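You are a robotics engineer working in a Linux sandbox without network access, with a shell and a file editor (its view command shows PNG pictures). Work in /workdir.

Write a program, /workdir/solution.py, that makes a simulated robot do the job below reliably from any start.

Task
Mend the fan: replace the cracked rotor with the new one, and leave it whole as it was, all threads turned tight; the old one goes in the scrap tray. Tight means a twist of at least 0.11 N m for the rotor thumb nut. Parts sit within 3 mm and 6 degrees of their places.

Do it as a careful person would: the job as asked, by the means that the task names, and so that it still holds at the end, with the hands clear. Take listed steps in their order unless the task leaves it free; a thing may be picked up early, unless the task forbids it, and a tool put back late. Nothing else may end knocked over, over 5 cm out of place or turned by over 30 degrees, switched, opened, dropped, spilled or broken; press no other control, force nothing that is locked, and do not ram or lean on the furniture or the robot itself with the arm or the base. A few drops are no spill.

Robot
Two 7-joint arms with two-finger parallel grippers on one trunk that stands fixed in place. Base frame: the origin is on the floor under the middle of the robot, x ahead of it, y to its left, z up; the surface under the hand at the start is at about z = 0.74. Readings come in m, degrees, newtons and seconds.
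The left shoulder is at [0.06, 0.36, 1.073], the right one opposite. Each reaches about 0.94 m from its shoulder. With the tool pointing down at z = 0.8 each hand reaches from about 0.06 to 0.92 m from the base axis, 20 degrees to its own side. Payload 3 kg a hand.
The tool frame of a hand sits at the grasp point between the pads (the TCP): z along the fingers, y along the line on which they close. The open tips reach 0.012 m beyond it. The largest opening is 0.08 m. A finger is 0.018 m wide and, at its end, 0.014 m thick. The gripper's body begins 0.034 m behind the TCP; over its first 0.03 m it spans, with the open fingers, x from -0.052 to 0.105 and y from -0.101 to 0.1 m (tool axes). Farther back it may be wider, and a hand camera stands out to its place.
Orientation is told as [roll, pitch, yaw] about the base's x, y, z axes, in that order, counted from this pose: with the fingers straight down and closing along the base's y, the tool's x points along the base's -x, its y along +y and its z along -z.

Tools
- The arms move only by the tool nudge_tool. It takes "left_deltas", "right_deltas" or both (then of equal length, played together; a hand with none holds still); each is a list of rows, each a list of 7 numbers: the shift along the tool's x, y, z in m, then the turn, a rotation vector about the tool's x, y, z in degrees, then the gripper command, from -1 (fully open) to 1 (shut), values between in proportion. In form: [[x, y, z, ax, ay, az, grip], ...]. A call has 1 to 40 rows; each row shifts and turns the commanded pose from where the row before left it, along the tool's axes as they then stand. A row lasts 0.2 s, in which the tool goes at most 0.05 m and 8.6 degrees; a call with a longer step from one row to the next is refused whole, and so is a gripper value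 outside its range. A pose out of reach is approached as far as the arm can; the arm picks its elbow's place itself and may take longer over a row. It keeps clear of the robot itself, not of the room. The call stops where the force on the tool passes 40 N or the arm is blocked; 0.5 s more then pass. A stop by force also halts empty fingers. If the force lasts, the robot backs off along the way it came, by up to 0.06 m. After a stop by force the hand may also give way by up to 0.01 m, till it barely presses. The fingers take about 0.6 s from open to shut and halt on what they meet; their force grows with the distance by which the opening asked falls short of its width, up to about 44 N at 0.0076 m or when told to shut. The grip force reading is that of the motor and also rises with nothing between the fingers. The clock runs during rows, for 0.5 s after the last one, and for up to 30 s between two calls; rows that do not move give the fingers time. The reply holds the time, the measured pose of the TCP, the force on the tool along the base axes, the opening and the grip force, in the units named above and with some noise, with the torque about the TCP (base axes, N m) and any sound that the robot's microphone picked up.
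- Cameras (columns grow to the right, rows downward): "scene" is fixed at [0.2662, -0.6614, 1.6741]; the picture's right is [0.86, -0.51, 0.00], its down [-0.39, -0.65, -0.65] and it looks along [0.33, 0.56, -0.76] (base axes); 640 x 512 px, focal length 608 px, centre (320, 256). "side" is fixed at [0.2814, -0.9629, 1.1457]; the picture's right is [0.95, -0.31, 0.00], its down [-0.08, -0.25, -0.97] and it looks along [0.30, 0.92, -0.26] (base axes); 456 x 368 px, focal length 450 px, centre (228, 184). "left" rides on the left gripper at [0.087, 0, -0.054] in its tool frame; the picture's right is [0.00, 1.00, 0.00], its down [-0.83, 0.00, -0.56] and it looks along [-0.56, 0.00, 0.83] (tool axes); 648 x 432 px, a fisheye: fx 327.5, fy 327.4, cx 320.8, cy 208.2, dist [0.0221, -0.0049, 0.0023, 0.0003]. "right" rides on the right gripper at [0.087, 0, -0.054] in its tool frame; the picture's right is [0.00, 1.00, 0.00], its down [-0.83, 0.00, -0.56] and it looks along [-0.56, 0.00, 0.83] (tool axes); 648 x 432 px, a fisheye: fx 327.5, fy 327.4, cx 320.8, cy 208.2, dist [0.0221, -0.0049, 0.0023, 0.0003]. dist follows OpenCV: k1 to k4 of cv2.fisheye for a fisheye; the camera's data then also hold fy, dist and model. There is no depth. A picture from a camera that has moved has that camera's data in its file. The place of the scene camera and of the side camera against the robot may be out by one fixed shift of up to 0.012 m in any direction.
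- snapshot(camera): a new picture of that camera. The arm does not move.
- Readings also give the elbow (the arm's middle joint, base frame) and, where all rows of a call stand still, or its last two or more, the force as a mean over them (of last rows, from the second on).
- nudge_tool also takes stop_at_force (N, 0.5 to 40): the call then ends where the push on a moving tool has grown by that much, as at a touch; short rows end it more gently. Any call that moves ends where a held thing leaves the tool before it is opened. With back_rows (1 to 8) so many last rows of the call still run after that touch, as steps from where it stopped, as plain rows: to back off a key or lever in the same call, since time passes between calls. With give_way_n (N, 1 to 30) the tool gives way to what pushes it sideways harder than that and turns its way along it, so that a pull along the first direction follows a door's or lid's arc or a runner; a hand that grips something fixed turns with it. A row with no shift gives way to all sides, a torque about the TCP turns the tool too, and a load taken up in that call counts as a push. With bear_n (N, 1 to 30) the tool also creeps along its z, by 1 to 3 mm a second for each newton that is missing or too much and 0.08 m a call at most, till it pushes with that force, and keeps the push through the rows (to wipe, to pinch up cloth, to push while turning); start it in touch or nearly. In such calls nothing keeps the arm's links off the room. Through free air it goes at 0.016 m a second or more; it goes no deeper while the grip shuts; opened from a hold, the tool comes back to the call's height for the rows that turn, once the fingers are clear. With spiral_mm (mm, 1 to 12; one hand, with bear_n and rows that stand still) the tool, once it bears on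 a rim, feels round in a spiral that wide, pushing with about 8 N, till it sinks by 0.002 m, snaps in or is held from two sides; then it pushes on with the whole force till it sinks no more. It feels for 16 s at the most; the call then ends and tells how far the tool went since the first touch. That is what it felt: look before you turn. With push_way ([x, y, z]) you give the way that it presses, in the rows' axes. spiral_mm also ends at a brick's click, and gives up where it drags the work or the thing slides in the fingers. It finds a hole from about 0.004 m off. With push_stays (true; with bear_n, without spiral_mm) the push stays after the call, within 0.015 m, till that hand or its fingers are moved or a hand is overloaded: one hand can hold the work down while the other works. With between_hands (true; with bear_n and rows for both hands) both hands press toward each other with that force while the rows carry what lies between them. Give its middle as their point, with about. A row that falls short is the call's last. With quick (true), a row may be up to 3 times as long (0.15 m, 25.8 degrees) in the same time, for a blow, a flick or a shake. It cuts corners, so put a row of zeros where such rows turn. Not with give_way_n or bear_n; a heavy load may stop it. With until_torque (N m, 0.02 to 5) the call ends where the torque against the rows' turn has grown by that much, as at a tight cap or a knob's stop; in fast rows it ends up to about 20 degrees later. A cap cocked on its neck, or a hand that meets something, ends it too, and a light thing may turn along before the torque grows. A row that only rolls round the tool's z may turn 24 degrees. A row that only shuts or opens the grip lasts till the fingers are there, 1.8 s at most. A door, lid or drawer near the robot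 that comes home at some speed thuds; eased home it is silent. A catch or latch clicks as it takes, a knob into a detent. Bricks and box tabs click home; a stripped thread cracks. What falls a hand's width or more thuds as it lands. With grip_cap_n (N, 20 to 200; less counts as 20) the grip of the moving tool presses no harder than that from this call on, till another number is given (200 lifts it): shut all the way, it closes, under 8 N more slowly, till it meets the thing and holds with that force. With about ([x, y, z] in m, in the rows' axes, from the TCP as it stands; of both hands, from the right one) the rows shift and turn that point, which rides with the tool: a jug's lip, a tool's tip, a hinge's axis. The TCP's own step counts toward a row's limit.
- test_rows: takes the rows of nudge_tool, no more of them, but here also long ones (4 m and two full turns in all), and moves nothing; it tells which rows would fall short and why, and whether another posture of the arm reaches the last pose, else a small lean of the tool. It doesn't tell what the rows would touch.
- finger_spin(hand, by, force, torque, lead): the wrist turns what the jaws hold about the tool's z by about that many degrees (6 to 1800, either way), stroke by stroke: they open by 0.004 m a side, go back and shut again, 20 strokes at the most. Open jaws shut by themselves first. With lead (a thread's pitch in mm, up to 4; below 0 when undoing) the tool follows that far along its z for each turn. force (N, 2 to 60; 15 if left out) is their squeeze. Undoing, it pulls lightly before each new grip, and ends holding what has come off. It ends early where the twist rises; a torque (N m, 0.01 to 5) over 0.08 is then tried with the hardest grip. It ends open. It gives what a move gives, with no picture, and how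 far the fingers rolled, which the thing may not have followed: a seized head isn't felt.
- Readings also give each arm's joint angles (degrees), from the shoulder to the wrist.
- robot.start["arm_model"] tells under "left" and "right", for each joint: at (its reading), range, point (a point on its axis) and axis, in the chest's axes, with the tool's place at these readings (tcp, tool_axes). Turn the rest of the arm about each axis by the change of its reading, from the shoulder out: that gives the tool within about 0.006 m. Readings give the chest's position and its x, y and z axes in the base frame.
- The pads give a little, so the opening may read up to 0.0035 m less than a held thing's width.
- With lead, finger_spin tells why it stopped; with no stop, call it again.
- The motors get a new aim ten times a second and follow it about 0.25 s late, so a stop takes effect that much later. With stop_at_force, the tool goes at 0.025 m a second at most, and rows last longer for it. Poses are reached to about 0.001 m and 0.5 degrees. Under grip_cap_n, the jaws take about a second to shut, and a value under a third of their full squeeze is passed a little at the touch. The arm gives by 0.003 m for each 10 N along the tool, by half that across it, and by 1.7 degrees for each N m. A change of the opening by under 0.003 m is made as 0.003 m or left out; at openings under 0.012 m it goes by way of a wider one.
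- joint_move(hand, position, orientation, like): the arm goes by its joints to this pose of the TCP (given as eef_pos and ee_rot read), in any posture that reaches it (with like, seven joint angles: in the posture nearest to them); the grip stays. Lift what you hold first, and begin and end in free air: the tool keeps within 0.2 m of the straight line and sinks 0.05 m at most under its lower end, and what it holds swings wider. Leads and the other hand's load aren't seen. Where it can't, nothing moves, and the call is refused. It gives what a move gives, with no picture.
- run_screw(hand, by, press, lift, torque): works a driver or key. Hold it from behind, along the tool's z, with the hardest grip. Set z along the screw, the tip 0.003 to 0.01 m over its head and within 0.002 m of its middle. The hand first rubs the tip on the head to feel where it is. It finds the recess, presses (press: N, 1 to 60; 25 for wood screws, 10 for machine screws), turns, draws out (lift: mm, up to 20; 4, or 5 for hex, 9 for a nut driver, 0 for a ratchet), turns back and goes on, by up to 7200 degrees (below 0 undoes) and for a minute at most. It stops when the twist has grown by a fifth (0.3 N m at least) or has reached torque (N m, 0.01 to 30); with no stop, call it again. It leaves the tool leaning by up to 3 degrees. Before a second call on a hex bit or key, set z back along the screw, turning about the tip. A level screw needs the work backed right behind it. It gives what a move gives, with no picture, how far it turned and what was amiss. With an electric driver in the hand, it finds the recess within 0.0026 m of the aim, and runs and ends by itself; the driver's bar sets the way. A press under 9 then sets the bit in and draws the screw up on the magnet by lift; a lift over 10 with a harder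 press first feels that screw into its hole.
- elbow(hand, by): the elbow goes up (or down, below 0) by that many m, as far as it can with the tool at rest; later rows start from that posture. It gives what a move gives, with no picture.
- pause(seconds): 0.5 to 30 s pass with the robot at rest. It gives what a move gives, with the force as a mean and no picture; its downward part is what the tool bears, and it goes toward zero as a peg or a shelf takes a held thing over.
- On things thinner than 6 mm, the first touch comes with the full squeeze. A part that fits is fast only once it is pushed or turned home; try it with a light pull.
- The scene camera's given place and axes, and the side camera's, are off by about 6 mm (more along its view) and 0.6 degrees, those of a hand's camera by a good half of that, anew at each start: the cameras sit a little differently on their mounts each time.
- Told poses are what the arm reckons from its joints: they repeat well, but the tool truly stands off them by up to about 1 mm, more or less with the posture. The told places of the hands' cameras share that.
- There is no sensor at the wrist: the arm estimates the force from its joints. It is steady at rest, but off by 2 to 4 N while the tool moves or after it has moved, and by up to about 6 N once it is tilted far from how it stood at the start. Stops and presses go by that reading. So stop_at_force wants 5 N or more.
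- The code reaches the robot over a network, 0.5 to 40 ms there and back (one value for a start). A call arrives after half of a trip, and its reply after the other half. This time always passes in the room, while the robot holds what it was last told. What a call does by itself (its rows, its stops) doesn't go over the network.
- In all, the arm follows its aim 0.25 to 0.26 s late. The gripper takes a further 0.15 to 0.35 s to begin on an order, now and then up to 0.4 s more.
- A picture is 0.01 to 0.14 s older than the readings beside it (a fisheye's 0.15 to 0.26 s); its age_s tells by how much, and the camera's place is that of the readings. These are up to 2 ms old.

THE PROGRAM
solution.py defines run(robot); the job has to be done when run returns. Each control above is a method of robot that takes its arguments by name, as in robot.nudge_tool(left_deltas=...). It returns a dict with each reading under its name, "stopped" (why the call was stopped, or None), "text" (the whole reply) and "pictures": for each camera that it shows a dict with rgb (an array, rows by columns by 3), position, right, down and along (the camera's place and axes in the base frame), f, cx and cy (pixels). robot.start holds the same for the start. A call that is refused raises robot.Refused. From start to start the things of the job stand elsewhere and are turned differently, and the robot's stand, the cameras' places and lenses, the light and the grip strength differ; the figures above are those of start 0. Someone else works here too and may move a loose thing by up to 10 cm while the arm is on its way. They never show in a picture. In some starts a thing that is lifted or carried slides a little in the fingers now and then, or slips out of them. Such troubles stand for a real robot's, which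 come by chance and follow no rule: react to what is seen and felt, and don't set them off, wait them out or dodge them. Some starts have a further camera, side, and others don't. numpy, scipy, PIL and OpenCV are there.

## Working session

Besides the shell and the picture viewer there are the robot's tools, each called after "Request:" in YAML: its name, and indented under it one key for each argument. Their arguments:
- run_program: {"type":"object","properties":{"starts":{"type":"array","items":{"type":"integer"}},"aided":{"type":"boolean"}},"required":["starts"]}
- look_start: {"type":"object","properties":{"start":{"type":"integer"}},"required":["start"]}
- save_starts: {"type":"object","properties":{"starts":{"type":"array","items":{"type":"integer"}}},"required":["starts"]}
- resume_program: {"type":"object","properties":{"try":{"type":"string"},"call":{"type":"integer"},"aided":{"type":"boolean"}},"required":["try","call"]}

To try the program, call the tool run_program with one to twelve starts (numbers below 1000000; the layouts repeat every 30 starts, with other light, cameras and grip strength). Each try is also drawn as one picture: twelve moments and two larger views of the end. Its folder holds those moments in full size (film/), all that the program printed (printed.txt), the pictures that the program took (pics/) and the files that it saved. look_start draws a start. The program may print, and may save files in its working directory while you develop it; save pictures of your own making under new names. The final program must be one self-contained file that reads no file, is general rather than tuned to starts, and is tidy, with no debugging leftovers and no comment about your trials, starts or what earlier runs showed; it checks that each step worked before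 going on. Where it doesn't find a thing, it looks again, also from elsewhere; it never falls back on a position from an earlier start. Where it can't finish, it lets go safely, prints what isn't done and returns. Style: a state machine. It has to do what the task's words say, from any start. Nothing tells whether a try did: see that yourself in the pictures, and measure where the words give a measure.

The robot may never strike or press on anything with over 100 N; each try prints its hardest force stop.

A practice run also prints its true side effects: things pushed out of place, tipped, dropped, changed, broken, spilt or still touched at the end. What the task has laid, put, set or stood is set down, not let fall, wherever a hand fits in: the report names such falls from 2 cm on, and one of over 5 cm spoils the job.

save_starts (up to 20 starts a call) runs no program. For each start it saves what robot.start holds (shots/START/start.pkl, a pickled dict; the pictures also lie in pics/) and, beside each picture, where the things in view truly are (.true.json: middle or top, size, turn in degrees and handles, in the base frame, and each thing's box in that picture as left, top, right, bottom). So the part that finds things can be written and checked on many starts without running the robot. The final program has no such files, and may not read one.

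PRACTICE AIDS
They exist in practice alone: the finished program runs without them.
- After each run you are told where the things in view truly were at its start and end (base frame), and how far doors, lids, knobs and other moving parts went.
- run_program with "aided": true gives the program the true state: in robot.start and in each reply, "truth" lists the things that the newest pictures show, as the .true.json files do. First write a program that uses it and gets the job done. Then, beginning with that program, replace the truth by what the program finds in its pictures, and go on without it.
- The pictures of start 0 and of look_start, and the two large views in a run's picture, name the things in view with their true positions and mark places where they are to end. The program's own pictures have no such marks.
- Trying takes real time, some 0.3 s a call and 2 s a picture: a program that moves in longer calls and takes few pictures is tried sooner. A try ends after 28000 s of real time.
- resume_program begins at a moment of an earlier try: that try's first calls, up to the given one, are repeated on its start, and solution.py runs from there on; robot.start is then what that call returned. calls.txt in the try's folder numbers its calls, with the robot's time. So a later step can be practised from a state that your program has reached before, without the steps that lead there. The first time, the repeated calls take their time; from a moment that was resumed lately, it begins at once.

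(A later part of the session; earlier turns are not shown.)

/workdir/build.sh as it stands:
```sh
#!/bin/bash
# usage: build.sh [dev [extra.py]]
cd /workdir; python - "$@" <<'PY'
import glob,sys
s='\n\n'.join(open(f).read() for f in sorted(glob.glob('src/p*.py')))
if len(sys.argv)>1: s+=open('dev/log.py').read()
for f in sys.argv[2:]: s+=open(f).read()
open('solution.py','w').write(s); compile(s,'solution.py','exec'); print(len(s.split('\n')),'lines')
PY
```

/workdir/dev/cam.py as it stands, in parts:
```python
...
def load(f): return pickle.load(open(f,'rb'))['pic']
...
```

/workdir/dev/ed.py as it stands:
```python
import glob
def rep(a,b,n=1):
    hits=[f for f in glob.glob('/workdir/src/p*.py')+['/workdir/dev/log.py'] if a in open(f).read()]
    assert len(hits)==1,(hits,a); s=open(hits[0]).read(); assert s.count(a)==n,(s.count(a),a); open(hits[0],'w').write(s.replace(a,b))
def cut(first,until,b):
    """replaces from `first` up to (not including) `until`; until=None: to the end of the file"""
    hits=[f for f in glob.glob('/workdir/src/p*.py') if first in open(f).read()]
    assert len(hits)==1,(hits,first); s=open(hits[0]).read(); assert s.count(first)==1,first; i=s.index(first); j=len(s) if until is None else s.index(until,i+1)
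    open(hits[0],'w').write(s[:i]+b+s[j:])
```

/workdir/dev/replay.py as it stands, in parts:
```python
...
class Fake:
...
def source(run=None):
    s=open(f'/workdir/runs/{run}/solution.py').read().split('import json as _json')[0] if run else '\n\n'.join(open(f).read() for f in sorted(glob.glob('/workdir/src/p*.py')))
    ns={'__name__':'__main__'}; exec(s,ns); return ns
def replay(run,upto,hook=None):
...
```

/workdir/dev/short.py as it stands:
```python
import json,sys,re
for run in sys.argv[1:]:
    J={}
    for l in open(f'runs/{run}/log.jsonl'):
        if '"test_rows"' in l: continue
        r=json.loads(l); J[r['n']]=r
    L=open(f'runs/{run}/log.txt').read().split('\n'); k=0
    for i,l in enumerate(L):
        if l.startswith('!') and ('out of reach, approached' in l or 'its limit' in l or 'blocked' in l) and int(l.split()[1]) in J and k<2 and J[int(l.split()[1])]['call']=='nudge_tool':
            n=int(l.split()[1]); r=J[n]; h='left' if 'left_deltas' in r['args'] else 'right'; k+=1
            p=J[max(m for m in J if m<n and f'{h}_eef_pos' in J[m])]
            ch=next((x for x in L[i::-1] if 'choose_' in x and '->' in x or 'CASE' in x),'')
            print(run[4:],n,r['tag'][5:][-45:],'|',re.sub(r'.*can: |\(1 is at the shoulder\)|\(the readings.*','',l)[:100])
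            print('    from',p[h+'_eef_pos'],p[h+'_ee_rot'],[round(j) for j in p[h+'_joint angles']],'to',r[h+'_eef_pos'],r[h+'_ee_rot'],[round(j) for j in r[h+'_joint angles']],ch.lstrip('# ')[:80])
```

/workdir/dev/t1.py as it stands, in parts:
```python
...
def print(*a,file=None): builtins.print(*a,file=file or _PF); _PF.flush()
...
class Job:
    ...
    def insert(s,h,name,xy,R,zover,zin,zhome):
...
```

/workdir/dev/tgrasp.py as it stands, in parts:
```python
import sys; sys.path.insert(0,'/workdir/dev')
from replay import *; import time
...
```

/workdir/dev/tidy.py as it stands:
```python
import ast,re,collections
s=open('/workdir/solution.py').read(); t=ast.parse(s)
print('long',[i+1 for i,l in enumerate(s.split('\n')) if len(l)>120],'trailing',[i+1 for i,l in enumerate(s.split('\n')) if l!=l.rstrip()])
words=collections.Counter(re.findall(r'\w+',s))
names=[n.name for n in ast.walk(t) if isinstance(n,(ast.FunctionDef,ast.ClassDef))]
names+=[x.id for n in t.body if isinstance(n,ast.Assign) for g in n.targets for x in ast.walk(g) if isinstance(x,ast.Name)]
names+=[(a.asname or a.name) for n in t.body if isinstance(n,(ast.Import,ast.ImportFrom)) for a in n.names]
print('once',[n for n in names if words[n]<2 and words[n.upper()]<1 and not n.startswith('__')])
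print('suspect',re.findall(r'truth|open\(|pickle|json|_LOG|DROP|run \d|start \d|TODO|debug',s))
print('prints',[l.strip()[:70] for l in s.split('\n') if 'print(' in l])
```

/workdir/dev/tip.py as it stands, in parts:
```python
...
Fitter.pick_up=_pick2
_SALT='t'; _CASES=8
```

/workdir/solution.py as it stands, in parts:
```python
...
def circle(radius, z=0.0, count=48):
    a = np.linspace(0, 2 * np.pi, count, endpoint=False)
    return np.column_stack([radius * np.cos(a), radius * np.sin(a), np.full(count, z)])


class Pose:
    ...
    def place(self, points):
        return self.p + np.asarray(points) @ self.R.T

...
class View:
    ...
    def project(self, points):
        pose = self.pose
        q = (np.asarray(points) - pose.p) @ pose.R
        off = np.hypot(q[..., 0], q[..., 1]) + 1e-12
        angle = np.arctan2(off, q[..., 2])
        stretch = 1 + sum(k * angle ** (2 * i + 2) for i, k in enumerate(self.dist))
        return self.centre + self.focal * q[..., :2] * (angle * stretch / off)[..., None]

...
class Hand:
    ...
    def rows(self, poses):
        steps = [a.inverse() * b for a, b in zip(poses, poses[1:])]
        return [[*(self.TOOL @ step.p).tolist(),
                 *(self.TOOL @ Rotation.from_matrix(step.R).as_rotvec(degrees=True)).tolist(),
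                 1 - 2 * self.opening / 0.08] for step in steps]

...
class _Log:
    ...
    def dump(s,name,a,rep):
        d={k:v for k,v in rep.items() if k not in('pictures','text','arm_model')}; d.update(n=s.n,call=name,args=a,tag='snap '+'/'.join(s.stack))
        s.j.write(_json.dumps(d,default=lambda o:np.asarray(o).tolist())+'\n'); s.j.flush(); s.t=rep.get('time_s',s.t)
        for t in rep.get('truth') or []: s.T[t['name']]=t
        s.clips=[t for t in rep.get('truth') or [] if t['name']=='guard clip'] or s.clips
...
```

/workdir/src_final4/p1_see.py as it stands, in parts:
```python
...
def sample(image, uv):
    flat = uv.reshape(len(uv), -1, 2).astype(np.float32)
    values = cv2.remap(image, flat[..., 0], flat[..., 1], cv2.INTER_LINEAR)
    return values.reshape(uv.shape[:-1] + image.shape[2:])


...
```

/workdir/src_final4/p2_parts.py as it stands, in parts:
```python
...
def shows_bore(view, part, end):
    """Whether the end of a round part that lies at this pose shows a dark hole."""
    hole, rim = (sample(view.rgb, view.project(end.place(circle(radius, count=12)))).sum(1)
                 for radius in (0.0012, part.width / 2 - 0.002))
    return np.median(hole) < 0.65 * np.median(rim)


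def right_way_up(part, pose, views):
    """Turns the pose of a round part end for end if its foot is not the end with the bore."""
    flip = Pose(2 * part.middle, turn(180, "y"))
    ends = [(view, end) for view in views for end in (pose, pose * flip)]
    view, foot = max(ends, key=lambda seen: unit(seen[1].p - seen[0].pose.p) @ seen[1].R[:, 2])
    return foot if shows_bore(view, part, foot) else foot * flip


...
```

```bash
cd /workdir && grep -E "choose_grasp.*->|choose_place ->|examine -> True|pick_up ->|regard|TROUBLE|lower ->|DROP" runs/052_start25/log.txt | sed -E 's/ +/ /g' | cut -c1-150 | uniq | head -40
```

```text
# take_off TROUBLE the right hand has lost its hold 
# remove TROUBLE the right hand has lost its hold 
#pull_clips TROUBLE the right hand has lost its hold 
# examine -> True (0.4498 -0.2433 0.7538 y23.9 t93.2) err -0.9 -0.2 11.8 truetilt 90 sup 0.90 pic25
# examine -> True (0.4497 -0.2433 0.7529 y30.2 t90.0) err -1.0 -0.3 10.9 truetilt 90 sup 1.00 pic28
# choose_grasp right clip -> [right (0.4384 -0.2499 0.7598 y30.2 t0.0)] pic28
# pick_up -> True sup 1.00 pic31
# choose_place -> (0.5900 -0.4900 0.7559 y166.2 t0.0) pic31
# regard -> held [13.6 0.1 -5.6] y-0.0 t90.0 (0.5772 -0.4870 0.8202 y166.4 t89.8) err -0.1 -0.4 13.2 truetilt 90 sup 0.68 pic32
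# lower -> 0.0017 pic32
# examine -> True (0.5761 -0.4870 0.7485 y163.1 t90.0) err -1.3 -0.9 10.5 truetilt 90 sup 0.88 pic35
# choose_grasp right clip -> [right (0.5885 -0.4908 0.7555 y163.1 t32.0)] pic35
# pick_up -> True sup 0.90 pic38
# choose_place -> (0.6600 -0.4400 0.7583 y-74.6 t45.0) pic38
# put_aside TROUBLE the right hand has lost its hold 
# make_ready TROUBLE the right hand has lost its hold 
#recover TROUBLE the right hand has lost its hold 
# examine -> True (0.7534 -0.5258 0.7485 y-136.6 t90.0) err -1.3 -0.9 10.5 truetilt 90 sup 0.82 pic41
# examine -> True (0.7533 -0.5261 0.7485 y-135.6 t90.0) err -1.6 -1.1 10.5 truetilt 90 sup 0.95 pic44
# choose_grasp right clip -> [right (0.7626 -0.5170 0.7555 y44.4 t0.0)] pic44
# pick_up -> True sup 0.88 pic47
# choose_place -> (0.5200 -0.5100 0.7563 y-3.1 t0.2) pic47
# regard -> held [-13.9 0.1 -7.7] y-0.0 t90.2 (0.5062 -0.5098 0.8195 y-3.0 t89.9) err -1.8 -0.3 10.5 truetilt 90 sup 0.38 pic48
# lower -> -0.0007 pic48
# examine -> True (0.5260 -0.5106 0.7485 y-1.7 t90.0) err -2.0 -0.3 10.5 truetilt 90 sup 0.94 pic51
# choose_grasp right clip -> [right (0.5130 -0.5103 0.7555 y-1.7 t0.0)] pic51
# pick_up -> True sup 0.83 pic54
# choose_place -> (0.5900 -0.4100 0.7553 y117.6 t0.2) pic54
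# regard -> held [13.5 0.2 -5.4] y0.0 t89.8 (0.5833 -0.3985 0.8197 y117.5 t90.1) err 1.0 -2.3 12.7 truetilt 89 sup 0.17 pic55
# lower -> 0.0008 pic55
# examine -> True (0.5908 -0.4143 0.7485 y117.6 t90.0) err -0.8 -1.4 10.5 truetilt 90 sup 0.89 pic58
# choose_grasp right clip -> [right (0.5848 -0.4027 0.7555 y117.6 t0.0)] pic58
# pick_up -> True sup 0.93 pic61
# choose_place -> (0.5400 -0.5000 0.7548 y-6.2 t0.1) pic61
# DROP right clip at r 0.50 z 0.82 -> [0.563, -0.448, 0.749] r 0.50 tilt 90
# put_aside TROUBLE the right hand has lost its hold 
# make_ready TROUBLE the right hand has lost its hold 
#recover TROUBLE the right hand has lost its hold 
# examine -> True (0.5574 -0.4579 0.7485 y61.2 t90.0) err -0.8 -1.1 10.5 truetilt 90 sup 0.89 pic64
# choose_grasp right clip -> [right (0.5636 -0.4465 0.7555 y61.2 t0.0)] pic64
```

```bash
cd /workdir && sed -n 150,255p src/p2_parts.py; grep -n "def turned_toward" -A8 src/p2_parts.py
```

```text
    span = np.arange(-within - part.radius, within + part.radius, GRAIN)
    x, y = np.meshgrid(span, span, indexing="ij")
    places = np.dstack([x, y, 0 * x]) + around.p
    yaws = around.yaw + (np.arange(-part.period / 2, part.period / 2, 4) if part.period else np.zeros(1))
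    colours = {piece.colour for piece in part.shape}
    scores = np.zeros((len(yaws),) + x.shape, np.float32)
    for colour in colours:
        pieces = [piece for piece in part.shape if piece.colour == colour]
        level = np.mean([piece.points[:, 2].mean() for piece in pieces])
        plan = np.nan_to_num(view.share(colour, places + [0, 0, level])).astype(np.float32)
        kernel = stencil(pieces, part.radius)
        for score, yaw in zip(scores, yaws):
            turned = cv2.warpAffine(kernel, cv2.getRotationMatrix2D((len(kernel) // 2,) * 2, yaw, 1), kernel.shape)
            score += cv2.filter2D(plan, -1, turned, borderType=cv2.BORDER_CONSTANT) / len(colours)
    score = scores.max(0) * (np.hypot(x, y) < within)
    poses = []
    while score.max() > 0.2 and len(poses) < 5:
        cell = np.unravel_index(score.argmax(), score.shape)
        poses.append(Pose(places[cell], turn(yaws[scores[:, cell[0], cell[1]].argmax()])))
        score[np.hypot(x - x[cell], y - y[cell]) < 0.03] = 0
    return poses


def likeness(part, views, places, turns):
    """How well pictures fit a part's colours, with its handle at many places and the part turned in as many ways."""
    score = 1.0
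    for colour in {piece.colour for piece in part.shape}:
        pieces = [piece.points[::len(piece.points) // 37 + 1] for piece in part.shape if piece.colour == colour]
        skin, out = np.vstack(pieces) - part.handle, np.vstack([unit(points - points.mean(0)) for points in pieces])
        inside, outside = (places[:, None] + (skin + by * out) @ turns.inv().as_matrix() for by in (-0.0015, 0.005))
        shares = [np.nan_to_num(view.share(colour, inside) - 0.7 * view.share(colour, outside)) for view in views]
        score *= np.maximum(np.mean(shares, (0, 2)), 0)
    return score


def hunches(part, views, around, may_be, count=10000, brood=2000):
    """Rough poses at which pictures may show a part that lies anyhow about a place: the fittest of a random search.

    Colour alone doesn't tell the axis of a round part, so that is given in many directions.
    """
    random = np.random.default_rng(0)
    span = 0.13 + part.radius / 2
    places = around.at_height(TABLE).p + random.uniform((-span, -span, 0), (span, span, 0.21), (count, 3))
    tilts = Rotation.from_rotvec(random.normal(0, (0.5, 0.5, 0) if part.period else 2, (count, 3)))
    turns = tilts * Rotation.from_euler("z", random.uniform(0, 2 * np.pi, (count, 1)))
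    fittest = np.argsort(-likeness(part, views, places, turns) * may_be(places))
    for lines in [100] * 10 + [40] * 10 + [10] * 6:
        parents, firsts = np.repeat(fittest[:lines], brood // lines), np.arange(0, brood, brood // lines)
        change = random.normal(size=(brood, 6)) * 10 ** random.uniform(-1.2, 0, (brood, 6))
        change[firsts] = 0
        places = places[parents] + 0.012 * change[:, :3]
        turns = turns[parents] * Rotation.from_rotvec(0.8 * change[:, 3:])
        scores = likeness(part, views, places, turns) * may_be(places)
        fittest = firsts + scores.reshape(lines, -1).argmax(1)
        fittest = fittest[np.argsort(-scores[fittest])]
    poses = [Pose(place, axes) * Pose(-part.handle) for place, axes in zip(places[fittest], turns[fittest].as_matrix())]
    if part.period:
        return poses
    leans = [(yaw, lean) for lean, step in ((0, 360), (30, 60), (60, 36), (90, 30)) for yaw in range(0, 360, step)]
    return [leaning(pose.place(part.middle), *lean) * Pose(-part.middle)
            for pose, lean in zip(itertools.cycle(poses), leans)]


def best(fits):
    return max(fits, key=lambda found: found[1], default=(None, 0.0))


def fit_resting(shape, guess, views):
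    """Fits a shape that can only have slid or turned on what it rests on."""
    return fit(shape, guess, views, (0.008, 0.008, 0), (0, 0, 8))


def fit_held(part, tool, held, view):
    """Fits a part that may have slid down or twisted between the fingers."""
    yaws, swing = (range(-16, 17, 4), (1, 2, 5)) if part.period else ([0], (0, 0, 0))
    starts = [tool * upright((0, 0), -drop, yaw) * held for drop in (0, 0.005) for yaw in yaws]
    return best(fit(part.shape, start, [view], (0.0004, 0.0004, 0.004), swing, tool.R) for start in starts)


def shows_bore(view, part, end):
    """Whether the end of a round part that lies at this pose shows a dark hole."""
    hole, rim = (sample(view.rgb, view.project(end.place(circle(radius, count=12)))).sum(1)
                 for radius in (0.0012, part.width / 2 - 0.002))
    return np.median(hole) < 0.65 * np.median(rim)


def right_way_up(part, pose, views):
    """Turns the pose of a round part end for end if its foot is not the end with the bore."""
    flip = Pose(2 * part.middle, turn(180, "y"))
    ends = [(view, end) for view in views for end in (pose, pose * flip)]
    view, foot = max(ends, key=lambda seen: unit(seen[1].p - seen[0].pose.p) @ seen[1].R[:, 2])
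    return foot if shows_bore(view, part, foot) else foot * flip


def fit_fallen(part, guess, views):
    """Fits a part that may lie in any way, and rests it on the table if it lies that low."""
    for _ in range(2):
        guess, support = fit(part.shape, guess, views, (0.004, 0.004, 0.004), (10, 10, 10))
        guess = guess if part.period else right_way_up(part, guess, views)
    rested = part.on_table(guess)
    over = guess.place(part.middle)[2] - rested.place(part.middle)[2]
    if -0.008 < over < 0.0025 and (not part.period or guess.tilt < 2):
        return fit_resting(part.shape, rested, views)[0], support
    return guess, support * (over > 0)
60:    def turned_toward(self, pose, yaw):
61-        """Of the poses that look the same as this one, that nearest to a yaw."""
62-        off = pose.yaw - yaw
63-        return pose * upright((0, 0), 0, (wrap(off, self.period) if self.period else 0) - off)
64-
65-    def on_table(self, pose):
66-        """The nearest pose in which it rests on the table: upright, on its side or on its head."""
67-        tilt = 90 * round(pose.tilt / 90)
68-        middle = [*pose.place(self.middle)[:2], TABLE + (self.width / 2 if tilt == 90 else self.middle[2])]
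```

```bash
cd /workdir && cat > /tmp/r25.py <<'E'
import sys,time,pickle,re; sys.path.insert(0,'/workdir/dev')
from replay import *
run=sys.argv[1]; last=int(sys.argv[2])
src=open(f'/workdir/runs/{run}/solution.py').read()
os.makedirs('/tmp/rp',exist_ok=True); os.chdir('/tmp/rp')
ns={'__name__':'__main__'}; exec(src,ns); robot=Fake(run,10000); keep={}
ns['_LOG']=ns['_Log'](robot); rows=[]
mo=ns['Fitter'].make_out
def mo2(s,part,views,around):
    pose=mo(s,part,views,around)
    if pose and not part.period and pose.tilt>45:
        g=ns; flip=g['Pose'](2*part.middle,g['turn'](180,'y')); row=[]
        for v in views:
            c=v.project(pose.place(part.middle)[None])[0]; x,y=int(c[0]),int(c[1])
            im=cv2.copyMakeBorder(np.ascontiguousarray(v.rgb[...,::-1]).astype(np.uint8),40,40,40,40,0)[y+10:y+70,x+10:x+70]; im=cv2.resize(im,None,fx=3,fy=3,interpolation=cv2.INTER_CUBIC)
            e=max((pose,pose*flip),key=lambda e:g['unit'](e.p-v.pose.p)@e.R[:,2]); f=g['unit'](e.p-v.pose.p)@e.R[:,2]
            hole,rim=(np.median(g['sample'](v.rgb,v.project(e.place(g['circle'](r,count=12)))).sum(1)) for r in (0.0012,part.width/2-0.002))
            u=(v.project(e.p[None])[0]-[x-30,y-30]+0.5)*3; cv2.circle(im,(int(u[0]),int(u[1])),1,(255,255,0),-1)
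            cv2.putText(im,f"{robot.npic} {'foot' if e is pose else 'top'} f{f:.2f} r{hole/rim:.2f}",(2,12),0,0.42,(255,255,255)); row.append(im)
        rows.append(np.hstack((row+[row[0]*0]*3)[:3]))
    if robot.npic>=last: raise Stop
    return pose
ns['Fitter'].make_out=mo2
try: ns['_run'](ns['_LOG'])
except Stop: pass
rows+= [rows[0]*0]*(len(rows)%2)
cv2.imwrite('/workdir/pics/ends.png',np.vstack([np.hstack(rows[i:i+2]) for i in range(0,len(rows),2)]))
E
python /tmp/r25.py 052_start25 64 2>&1 | tail -3
```

```text
Trouble trying to put things in order: the right hand has lost its hold.
DROP right clip at r 0.50 z 0.82 -> [0.563, -0.448, 0.749] r 0.50 tilt 90
Trouble trying to put things in order: the right hand has lost its hold.
```

View /workdir/pics/ends.png

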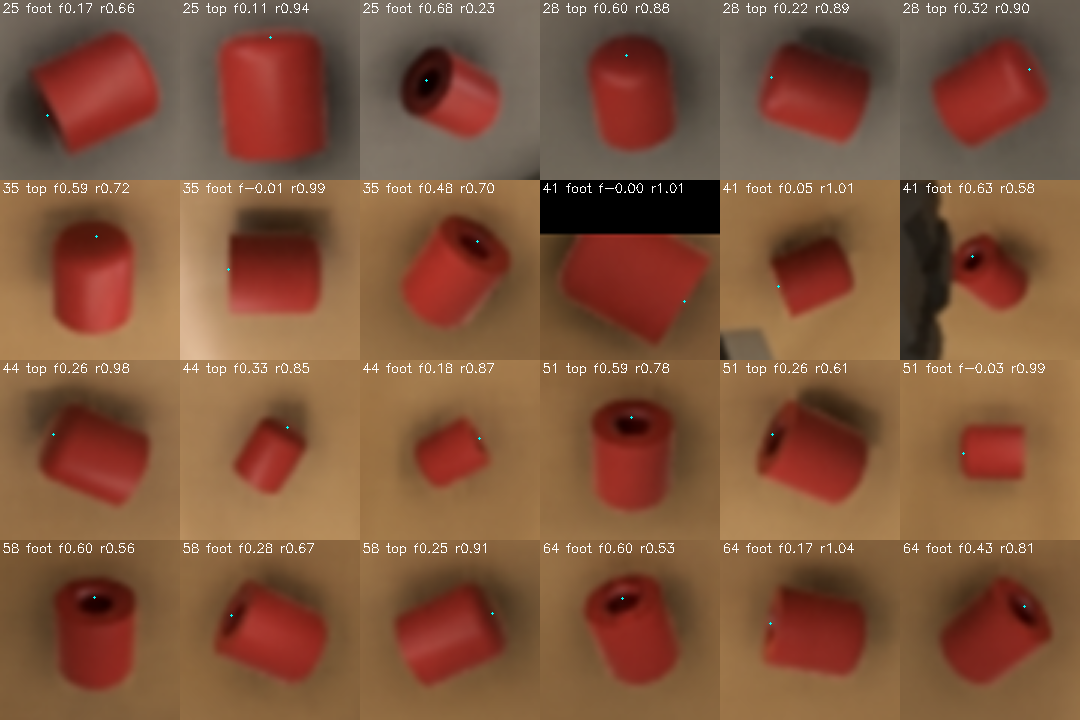

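```bash
cd /workdir && cat > dev/ends.py <<'E'
import sys,pickle; sys.path.insert(0,'/workdir/dev')
from replay import *
run=sys.argv[1]; d=f'/tmp/rp{run}'; os.makedirs(d,exist_ok=True); os.chdir(d)
ns={'__name__':'__main__'}; exec(open(f'/workdir/runs/{run}/solution.py').read(),ns); robot=Fake(run,10000); robot.upto=robot.L[-1]['n']
ns['_LOG']=ns['_Log'](robot); out=[]; mo=ns['Fitter'].make_out; g=ns
a=np.arange(-24,25)*0.0007; G=np.dstack([*np.meshgrid(a,a),np.zeros((49,49))]).reshape(-1,3)
def mo2(s,part,views,around):
    pose=mo(s,part,views,around)
    if pose and not part.period:
        flip=g['Pose'](2*part.middle,g['turn'](180,'y')); case=[]
        for v in views:
            for k,e in enumerate((pose,pose*flip)):
                f=g['unit'](e.p-v.pose.p)@e.R[:,2]
                if f>0.05: case.append((k,f,np.linalg.norm(e.p-v.pose.p),g['sample'](v.rgb,v.project(e.place(G))).reshape(49,49,3)))
        out.append(dict(run=run,pic=robot.npic,name=part.name,tilt=pose.tilt,width=part.width,ends=case)); pickle.dump(out,open(f'/tmp/ends_{run}.pkl','wb'))
    return pose
ns['Fitter'].make_out=mo2
try: ns['_run'](ns['_LOG'])
except Stop: pass
E
(printf '%s\n' 051_start3 051_start28 051_start15 049_start12 049_start19 049_start15 052_start25 052_start4 047_start93 047_start82 047_start92 | OMP_NUM_THREADS=1 OPENBLAS_NUM_THREADS=1 xargs -P2 -I{} sh -c 'python dev/ends.py {} >/dev/null 2>/tmp/err_{}'); ls -la /tmp/ends_*; cat /tmp/err_* | tail -3; grep -n "def sample" -A8 src/p1_see.py
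```

```text
Still running in the background as job /tmp/bash_jobs.1000/fe217d3b820d (pid 7498).
```

```bash
cd /workdir && tail -12 /tmp/bash_jobs.1000/fe217d3b820d/stdout | cut -c1-150; cat > /tmp/sc.py <<'E'
import pickle,glob,numpy as np,cv2
from scipy.ndimage import map_coordinates
D=[c for f in sorted(glob.glob('/tmp/ends_*.pkl')) for c in pickle.load(open(f,'rb'))]
def circ(r,n): a=np.linspace(0,2*np.pi,n,endpoint=False); return np.c_[r*np.cos(a),r*np.sin(a)]
def at(P,pts): return map_coordinates(P,[pts[...,1]/0.0007+24,pts[...,0]/0.0007+24],order=1,mode='nearest')
def old(P,w): P=P.sum(2); return np.median(at(P,circ(0.0012,12)))/np.median(at(P,circ(w/2-0.002,12)))
def new(P,w):
    P=P[...,0].astype(float); s=np.linspace(-0.003,0.003,7); C=np.dstack(np.meshgrid(s,s)).reshape(-1,2)
    return (at(P,C)/at(P,C[:,None]+circ(w/2-0.002,12)).min(1)).min()
if __name__=='__main__':
  rows=[]
  for c in D:
    if not c['ends']: continue
    k,f,d,P=max(c['ends'],key=lambda e:e[1]); rows.append(('nut' in c['name'],round(c['tilt']/90),f,d,old(P,c['width']),new(P,c['width']),P))
  for nut in (0,1):
    for t in (0,1,2):
        R=[r for r in rows if r[0]==nut and r[1]==t]; print(nut,t,len(R),'old',np.histogram([r[4] for r in R],np.arange(0,1.21,0.1))[0],'new',np.histogram([r[5] for r in R],np.arange(0,1.21,0.1))[0],'f',np.histogram([r[2] for r in R],np.arange(0,1.01,0.1))[0])
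  R=sorted([r for r in rows if 0.5<r[5]<0.9 or (r[4]<0.65)!=(r[5]<0.75)],key=lambda r:r[5]); R=R[::max(1,len(R)//40)][:48]; T=[]
  for r in R:
    im=cv2.resize(np.clip(r[6][...,::-1]*(255 if r[6].max()<2 else 1),0,255).astype(np.uint8),(98,98)); cv2.putText(im,f'{r[5]:.2f} o{r[4]:.2f}',(1,10),0,0.4,(255,255,255)); cv2.putText(im,f'f{r[2]:.2f}',(1,95),0,0.4,(255,255,255)); T.append(im)
  T+=[T[0]*0]*(-len(T)%12); cv2.imwrite('/workdir/pics/ends2.png',np.vstack([np.hstack(T[i:i+12]) for i in range(0,len(T),12)]))
E
python /tmp/sc.py
```

```text
-rw-r--r-- 1 agent agent 3787597 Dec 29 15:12 /tmp/ends_051_start3.pkl
-rw-r--r-- 1 agent agent 1359028 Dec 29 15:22 /tmp/ends_052_start25.pkl
-rw-r--r-- 1 agent agent  665169 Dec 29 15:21 /tmp/ends_052_start4.pkl
158:def sample(image, uv):
159-    flat = uv.reshape(len(uv), -1, 2).astype(np.float32)
160-    values = cv2.remap(image, flat[..., 0], flat[..., 1], cv2.INTER_LINEAR)
161-    return values.reshape(uv.shape[:-1] + image.shape[2:])
162-
163-
164-class Camera:
165-    """What has been learnt of one camera: how it sits on its mount and how it shows the table top."""
166-
0 0 56 old [ 0  0  0  0  0  0  0  0  8 27 12  4] new [ 0  0  0  0  0  0  0  0  0  4 25 24] f [ 0  0  0  0  0  0  0 42  5  9]
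0 1 74 old [ 0  0  3  5  6  8  5 16 22  8  1  0] new [ 0  1  5  5 11  4  6  1 13 14  9  5] f [ 0  1  4  2  6 44 14  3  0  0]
0 2 2 old [1 1 0 0 0 0 0 0 0 0 0 0] new [0 2 0 0 0 0 0 0 0 0 0 0] f [0 0 0 0 0 0 0 2 0 0]
1 0 44 old [ 0  0  0  0  0  0  0  0  0 18 23  3] new [ 0  0  0  0  0  0  0  0  0  0 21 23] f [ 0  0  0  0  0  0  1 29  6  8]
1 1 53 old [ 0  9 13  2  7  0  0  0 11 10  1  0] new [ 0  0  9 16  3  3  0  0  0  1  3  4] f [ 0  0  1  3  3 36  8  2  0  0]
1 2 19 old [0 9 5 5 0 0 0 0 0 0 0 0] new [0 7 6 5 1 0 0 0 0 0 0 0] f [ 0  0  0  0  0  0  2 11  6  0]/tmp/sc.py:6: RuntimeWarning: invalid value encountered in scalar divide
  def old(P,w): P=P.sum(2); return np.median(at(P,circ(0.0012,12)))/np.median(at(P,circ(w/2-0.002,12)))
/tmp/sc.py:9: RuntimeWarning: invalid value encountered in divide
  return (at(P,C)/at(P,C[:,None]+circ(w/2-0.002,12)).min(1)).min()
```

View /workdir/pics/ends2.png

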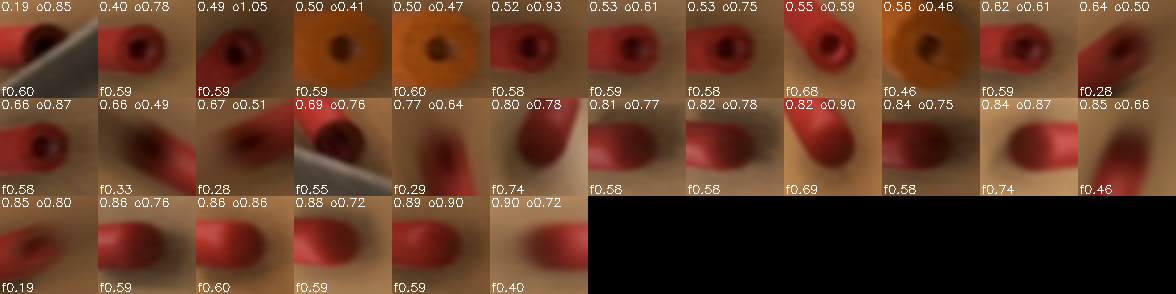

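```bash
cd /workdir && cat > /tmp/sc2.py <<'E'
import sys,warnings; warnings.simplefilter('ignore'); sys.path.insert(0,'/tmp')
from sc import *
R=[]
for c in D:
    if c['ends']:
        k,f,d,P=max(c['ends'],key=lambda e:e[1]); n=new(P,c['width'])
        if f>0.25 and n==n: R.append((n<0.78,c['width'],P))
for ch in ('red','sum'):
 for inset in (0.002,0.003,0.004):
  for span in (0.002,0.003):
    def sc(P,w):
        P=(P[...,0] if ch=='red' else P.sum(2)).astype(float); s=np.linspace(-span,span,7); C=np.dstack(np.meshgrid(s,s)).reshape(-1,2)
        return (at(P,C)/at(P,C[:,None]+circ(w/2-inset,12)).min(1)).min()
    b=np.sort([sc(P,w) for l,w,P in R if l]); t=np.sort([sc(P,w) for l,w,P in R if not l]); print(ch,inset,span,len(b),b[-5:].round(2),len(t),t[:5].round(2))
E
python /tmp/sc2.py
```

```text
red 0.002 0.002 85 [0.66 0.67 0.68 0.79 0.81] 159 [0.82 0.83 0.83 0.85 0.86]
red 0.002 0.003 85 [0.66 0.66 0.67 0.69 0.77] 159 [0.8  0.81 0.82 0.82 0.84]
red 0.003 0.002 85 [0.68 0.69 0.7  0.83 0.85] 159 [0.88 0.88 0.89 0.89 0.93]
red 0.003 0.003 85 [0.69 0.69 0.72 0.74 0.77] 159 [0.84 0.85 0.86 0.89 0.89]
red 0.004 0.002 85 [0.75 0.77 0.79 0.83 0.9 ] 159 [0.93 0.94 0.94 0.94 0.96]
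red 0.004 0.003 85 [0.73 0.76 0.79 0.83 0.83] 159 [0.87 0.9  0.92 0.92 0.92]
sum 0.002 0.002 85 [0.53 0.54 0.55 0.69 0.71] 159 [0.77 0.77 0.77 0.78 0.78]
sum 0.002 0.003 85 [0.51 0.53 0.55 0.55 0.65] 159 [0.74 0.78 0.78 0.78 0.79]
sum 0.003 0.002 85 [0.55 0.56 0.57 0.74 0.79] 159 [0.79 0.81 0.83 0.85 0.85]
sum 0.003 0.003 85 [0.53 0.55 0.57 0.64 0.69] 159 [0.77 0.79 0.84 0.84 0.86]
sum 0.004 0.002 85 [0.63 0.7  0.77 0.82 0.87] 159 [0.8  0.87 0.9  0.91 0.91]
sum 0.004 0.003 85 [0.64 0.65 0.66 0.77 0.78] 159 [0.8  0.82 0.86 0.88 0.91]
```

```bash
cd /workdir && cat > /tmp/e5.py <<'E'
import sys; sys.path.insert(0,'/workdir/dev')
from ed import rep,cut
cut('def shows_bore(view, part, end):','def right_way_up(','''def shows_bore(view, part, end):
    """Whether the end of a round part that lies at this pose shows a spot much darker than all round it."""
    spots = np.mgrid[-3:4, -3:4, :1].reshape(3, -1).T / 1000
    rings = spots[:, None] + circle(part.width / 2 - 0.002, count=12)
    hole, rim = (sample(view.rgb, view.project(end.place(points))).sum(-1) for points in (spots, rings))
    return bool((hole < 0.68 * rim.min(1)).any())


''')
E
python /tmp/e5.py && ./build.sh && python dev/tidy.py | head -3 && sed -i "s/_SALT='t'; _CASES=8/_SALT='u'; _CASES=6/" dev/tip.py && ./build.sh dev dev/tip.py
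```

```text
1771 lines
long [] trailing []
once []
suspect []
1900 lines
```

Request:
run_program:
  starts: [25,9,20,14]
  aided: true

```text
start 25: the program ran to its end; ended at 1616 s after 911 calls; force stops 0; side effects: none; picture: runs/053_start25/film.png
truly, at the start (base frame, m): new rotor middle [0.651, 0.424, 0.757], turned -29.0 degrees; fan guard middle [0.51, 0.05, 0.912], turned -90.0 degrees; rotor thumb nut middle [0.51, 0.05, 0.904], turned -90.0 degrees; guard clip middle [0.51, 0.168, 0.897], turned -90.0 degrees; guard clip middle [0.51, -0.068, 0.897], turned -90.0 degrees; cracked rotor middle [0.51, 0.044, 0.877], turned -90.0 degrees; tfan scrap top [0.482, -0.269, 0.744], turned -81.0 degrees; leaflet middle [0.817, -0.167, 0.873], turned -85.0 degrees; scrap tray middle [0.482, -0.269, 0.751], turned -81.0 degrees; table fan middle [0.51, 0.05, 0.823], turned -90.0 degrees
truly, at the end (base frame, m): new rotor middle [0.651, 0.424, 0.757], turned -29.0 degrees; fan guard middle [0.44, 0.561, 0.769], turned -91.0 degrees; rotor thumb nut middle [0.681, 0.249, 0.75], turned 61.0 degrees; guard clip middle [0.466, 0.319, 0.75], turned -102.0 degrees; guard clip middle [0.464, -0.397, 0.75], turned -34.0 degrees; cracked rotor middle [0.511, 0.043, 0.877], turned -90.0 degrees; tfan scrap top [0.482, -0.269, 0.744], turned -81.0 degrees; scrap tray middle [0.482, -0.269, 0.751], turned -81.0 degrees
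setup trouble the left hand has lost its hold
l(-0.21,0.28,t88):2 !the left hand has lost its hold | l(0.06,0.47,t90):3 !the left hand has lost its hold | l(-0.05,0.35,t90):2 | r(-0.23,-0.29,t90):1 | r:0 | t(-0.24,0.29,t90):1
The fan is mended.
calls 911 pics 203 t 1616.1 cpu 275

start 9: the program ran to its end; ended at 2341 s after 1294 calls; force stops 0; side effects: tfan nut on the floor; picture: runs/053_start9/film.png
truly, at the start (base frame, m): new rotor middle [0.468, 0.464, 0.757], turned -137.0 degrees; fan guard middle [0.46, 0.1, 0.912], turned -90.0 degrees; rotor thumb nut middle [0.46, 0.1, 0.904], turned -90.0 degrees; guard clip middle [0.46, 0.218, 0.897], turned -90.0 degrees; guard clip middle [0.46, -0.018, 0.897], turned -90.0 degrees; cracked rotor middle [0.46, 0.094, 0.877], turned -90.0 degrees; tfan scrap top [0.39, -0.176, 0.744], turned -86.0 degrees; leaflet middle [0.74, -0.21, 0.873], turned -95.0 degrees; table fan middle [0.46, 0.1, 0.823], turned -90.0 degrees; scrap tray middle [0.39, -0.176, 0.751], turned -86.0 degrees
truly, at the end (base frame, m): new rotor middle [0.468, 0.464, 0.757], turned -137.0 degrees; fan guard middle [0.688, 0.3, 0.769], turned -90.0 degrees; rotor thumb nut middle [0.496, 0.673, 0.014], turned 153.0 degrees; guard clip middle [0.688, 0.555, 0.75], turned 174.0 degrees; guard clip middle [0.48, -0.387, 0.75], turned -148.0 degrees; cracked rotor middle [0.461, 0.094, 0.877], turned -90.0 degrees; tfan scrap top [0.39, -0.176, 0.744], turned -86.0 degrees; scrap tray middle [0.39, -0.176, 0.751], turned -86.0 degrees; leaflet middle [0.74, -0.21, 0.873], turned -95.0 degrees
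FAIL 5 thumb nut [] ['the thumb nut is not to be seen', 'the thumb nut is not to be seen', 'the thumb nut is not to be seen', 'the thumb nut is not to be seen'] 0
t(-0.10,0.30,t90):2 | t(0.26,0.39,t90):2 | l(0.12,0.42,t180):2 | r:0 | r(-0.09,-0.57,t90):6 !the right hand has lost its hold !the right hand fell short
The fan is mended.
calls 1294 pics 321 t 2340.6 cpu 480

start 20: the program ran to its end; ended at 1674 s after 918 calls; force stops 0; side effects: none; picture: runs/053_start20/film.png
truly, at the start (base frame, m): new rotor middle [0.617, 0.342, 0.757], turned -16.0 degrees; fan guard middle [0.56, 0.0, 0.912], turned -90.0 degrees; rotor thumb nut middle [0.56, 0.0, 0.904], turned -90.0 degrees; guard clip middle [0.56, 0.118, 0.897], turned -90.0 degrees; guard clip middle [0.56, -0.118, 0.897], turned -90.0 degrees; cracked rotor middle [0.56, -0.006, 0.877], turned -90.0 degrees; tfan scrap top [0.57, -0.306, 0.744], turned -76.0 degrees; table fan middle [0.56, 0.0, 0.823], turned -90.0 degrees; leaflet middle [0.816, -0.182, 0.873], turned -90.0 degrees; scrap tray middle [0.57, -0.306, 0.751], turned -76.0 degrees
truly, at the end (base frame, m): new rotor middle [0.617, 0.342, 0.757], turned -15.0 degrees; fan guard middle [0.48, 0.529, 0.769], turned -90.0 degrees; rotor thumb nut middle [0.67, 0.499, 0.75], turned -38.0 degrees; guard clip middle [0.427, 0.239, 0.75], turned 118.0 degrees; guard clip middle [0.671, -0.497, 0.75], turned 166.0 degrees; cracked rotor middle [0.561, -0.007, 0.877], turned -90.0 degrees; tfan scrap top [0.57, -0.306, 0.744], turned -76.0 degrees; scrap tray middle [0.57, -0.306, 0.751], turned -76.0 degrees
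t(0.15,0.14,t90):2 | l(-0.11,0.39,t90):2 | r(-0.14,-0.22,t90):3 | l(-0.02,0.43,t90):2 | t(-0.03,0.32,t90):2 | t(-0.16,0.38,t180):2
The fan is mended.
calls 918 pics 203 t 1673.8 cpu 224

start 14: the program ran to its end; ended at 1043 s after 583 calls; force stops 0; side effects: none; picture: runs/053_start14/film.png
truly, at the start (base frame, m): new rotor middle [0.639, 0.285, 0.757], turned -94.0 degrees; fan guard middle [0.56, 0.0, 0.912], turned -90.0 degrees; rotor thumb nut middle [0.56, 0.0, 0.904], turned -90.0 degrees; guard clip middle [0.56, 0.118, 0.897], turned -90.0 degrees; guard clip middle [0.56, -0.118, 0.897], turned -90.0 degrees; cracked rotor middle [0.56, -0.007, 0.877], turned -90.0 degrees; tfan scrap top [0.531, -0.291, 0.744], turned -73.0 degrees; scrap tray middle [0.531, -0.291, 0.751], turned -73.0 degrees; leaflet middle [0.843, -0.315, 0.873], turned -84.0 degrees
truly, at the end (base frame, m): new rotor middle [0.639, 0.285, 0.757], turned -94.0 degrees; fan guard middle [0.51, 0.509, 0.769], turned -87.0 degrees; rotor thumb nut middle [1.034, 0.318, 0.752], turned 56.0 degrees; guard clip middle [0.46, 0.209, 0.75], turned -90.0 degrees; guard clip middle [0.652, -0.48, 0.75], turned -151.0 degrees; cracked rotor middle [0.56, -0.007, 0.877], turned -90.0 degrees; tfan scrap top [0.531, -0.291, 0.744], turned -73.0 degrees; scrap tray middle [0.531, -0.291, 0.751], turned -73.0 degrees; leaflet middle [0.843, -0.315, 0.873], turned -84.0 degrees
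Trouble trying to undo the thumb nut: the left hand has lost its hold.
Trouble trying to put things in order: the thumb nut is not to be seen.
Trouble trying to put things in order: the thumb nut is not to be seen.
Trouble trying to put things in order: the thumb nut is not to be seen.
Trouble trying to put things in order: the thumb nut is not to be seen.
Not done: undo the thumb nut; lay the cracked rotor in the scrap tray; put the new rotor on; screw the thumb nut on; tighten the thumb nut; put the guard on; push the clips on; check the work.
calls 583 pics 161 t 1042.9 cpu 95
```

```bash
cd /workdir && python dev/short.py 053_start9 | cut -c1-250; grep -B7 -m1 "TROUBLE" runs/053_start14/log.txt | cut -c1-200; python - <<'E'
import json
last=None
for l in open('runs/053_start14/log.jsonl'):
    r=json.loads(l)
    for t in r.get('truth') or []:
        if t['name']=='rotor thumb nut' and (t['centre'],t.get('tilt'))!=last and t['centre'][2]<0.9: last=(t['centre'],t.get('tilt')); print(r['n'],r['time_s'],last)
E
```

```text
start9 788 recover/make_ready/pick_up/grasp/straddle | row 2 (row 2: the arm would meet the other arm; short by 0.0 m and 4.0 degrees)
    from [0.2452, 0.2503, 0.8255] [-0.1, 0.1, 154.9] [54, 37, 20, 106, -19, 40, -70] to [0.2454, 0.2497, 0.8248] [0.0, 11.2, 154.8] [62, 37, 14, 104, -28, 45, -60] choose_grasp right clip -> [right (0.3082 0.2207 0.7555 y155.1 t45.0)]   pic179
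>   t 447.5 l [0.5602, 0.0005, 0.9461] [-0.6, -0.1, 69.9] F [1.9, 2.0, 0.2] Mz -0.08 w 0.0272 j7 105.3
> 194 nudge left_=(16, [-0.3785, 0.2376, -0.0006, -0.5474, 0.4141, 59.9992], 1.0) 
>   t 451.2 l [0.689, 0.4502, 0.9464] [-0.1, -0.1, 10.3] F [2.1, 0.6, 0.3] Mz -0.04 w 0.0266 j7 -0.6
> 195 nudge left_=(5, [-0.0008, -0.0002, 0.1204, -0.0997, 0.1003, 0.4008], 1.0) 
>   t 452.8 l [0.6894, 0.4504, 0.8268] [-0.1, 0.1, 9.9] F [1.3, 0.5, -0.3] Mz 0.0 w 0.0 j7 -2.3
! 195 heard: thud
! 195 stopped in row 5 (left hand): the held thing left the tool; the commanded pose is now the measured one
#  put_aside TROUBLE the left hand has lost its hold 
195 452.8 ([0.956, 0.416, 0.757], 78)
196 453.8 ([1.034, 0.318, 0.752], 68)
```

```bash
cd /workdir && rm -rf src_final4 && cp -r src src_final4 && ./build.sh && python dev/tidy.py && cp solution.py dev/clean_054.py && md5sum solution.py
```

```text
1771 lines
long [] trailing []
once []
suspect []
prints ['print(f"Trouble trying to {state.value}: {trouble}.")', 'print(f"Trouble trying to {State.FINISH.value}: {trouble}.")', 'print("Not done: " + "; ".join(state.value for state in self.todo) + "', 'print("The fan is mended.")']
bef8a290a67fe75fee9c408da632b1c3  solution.py
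```

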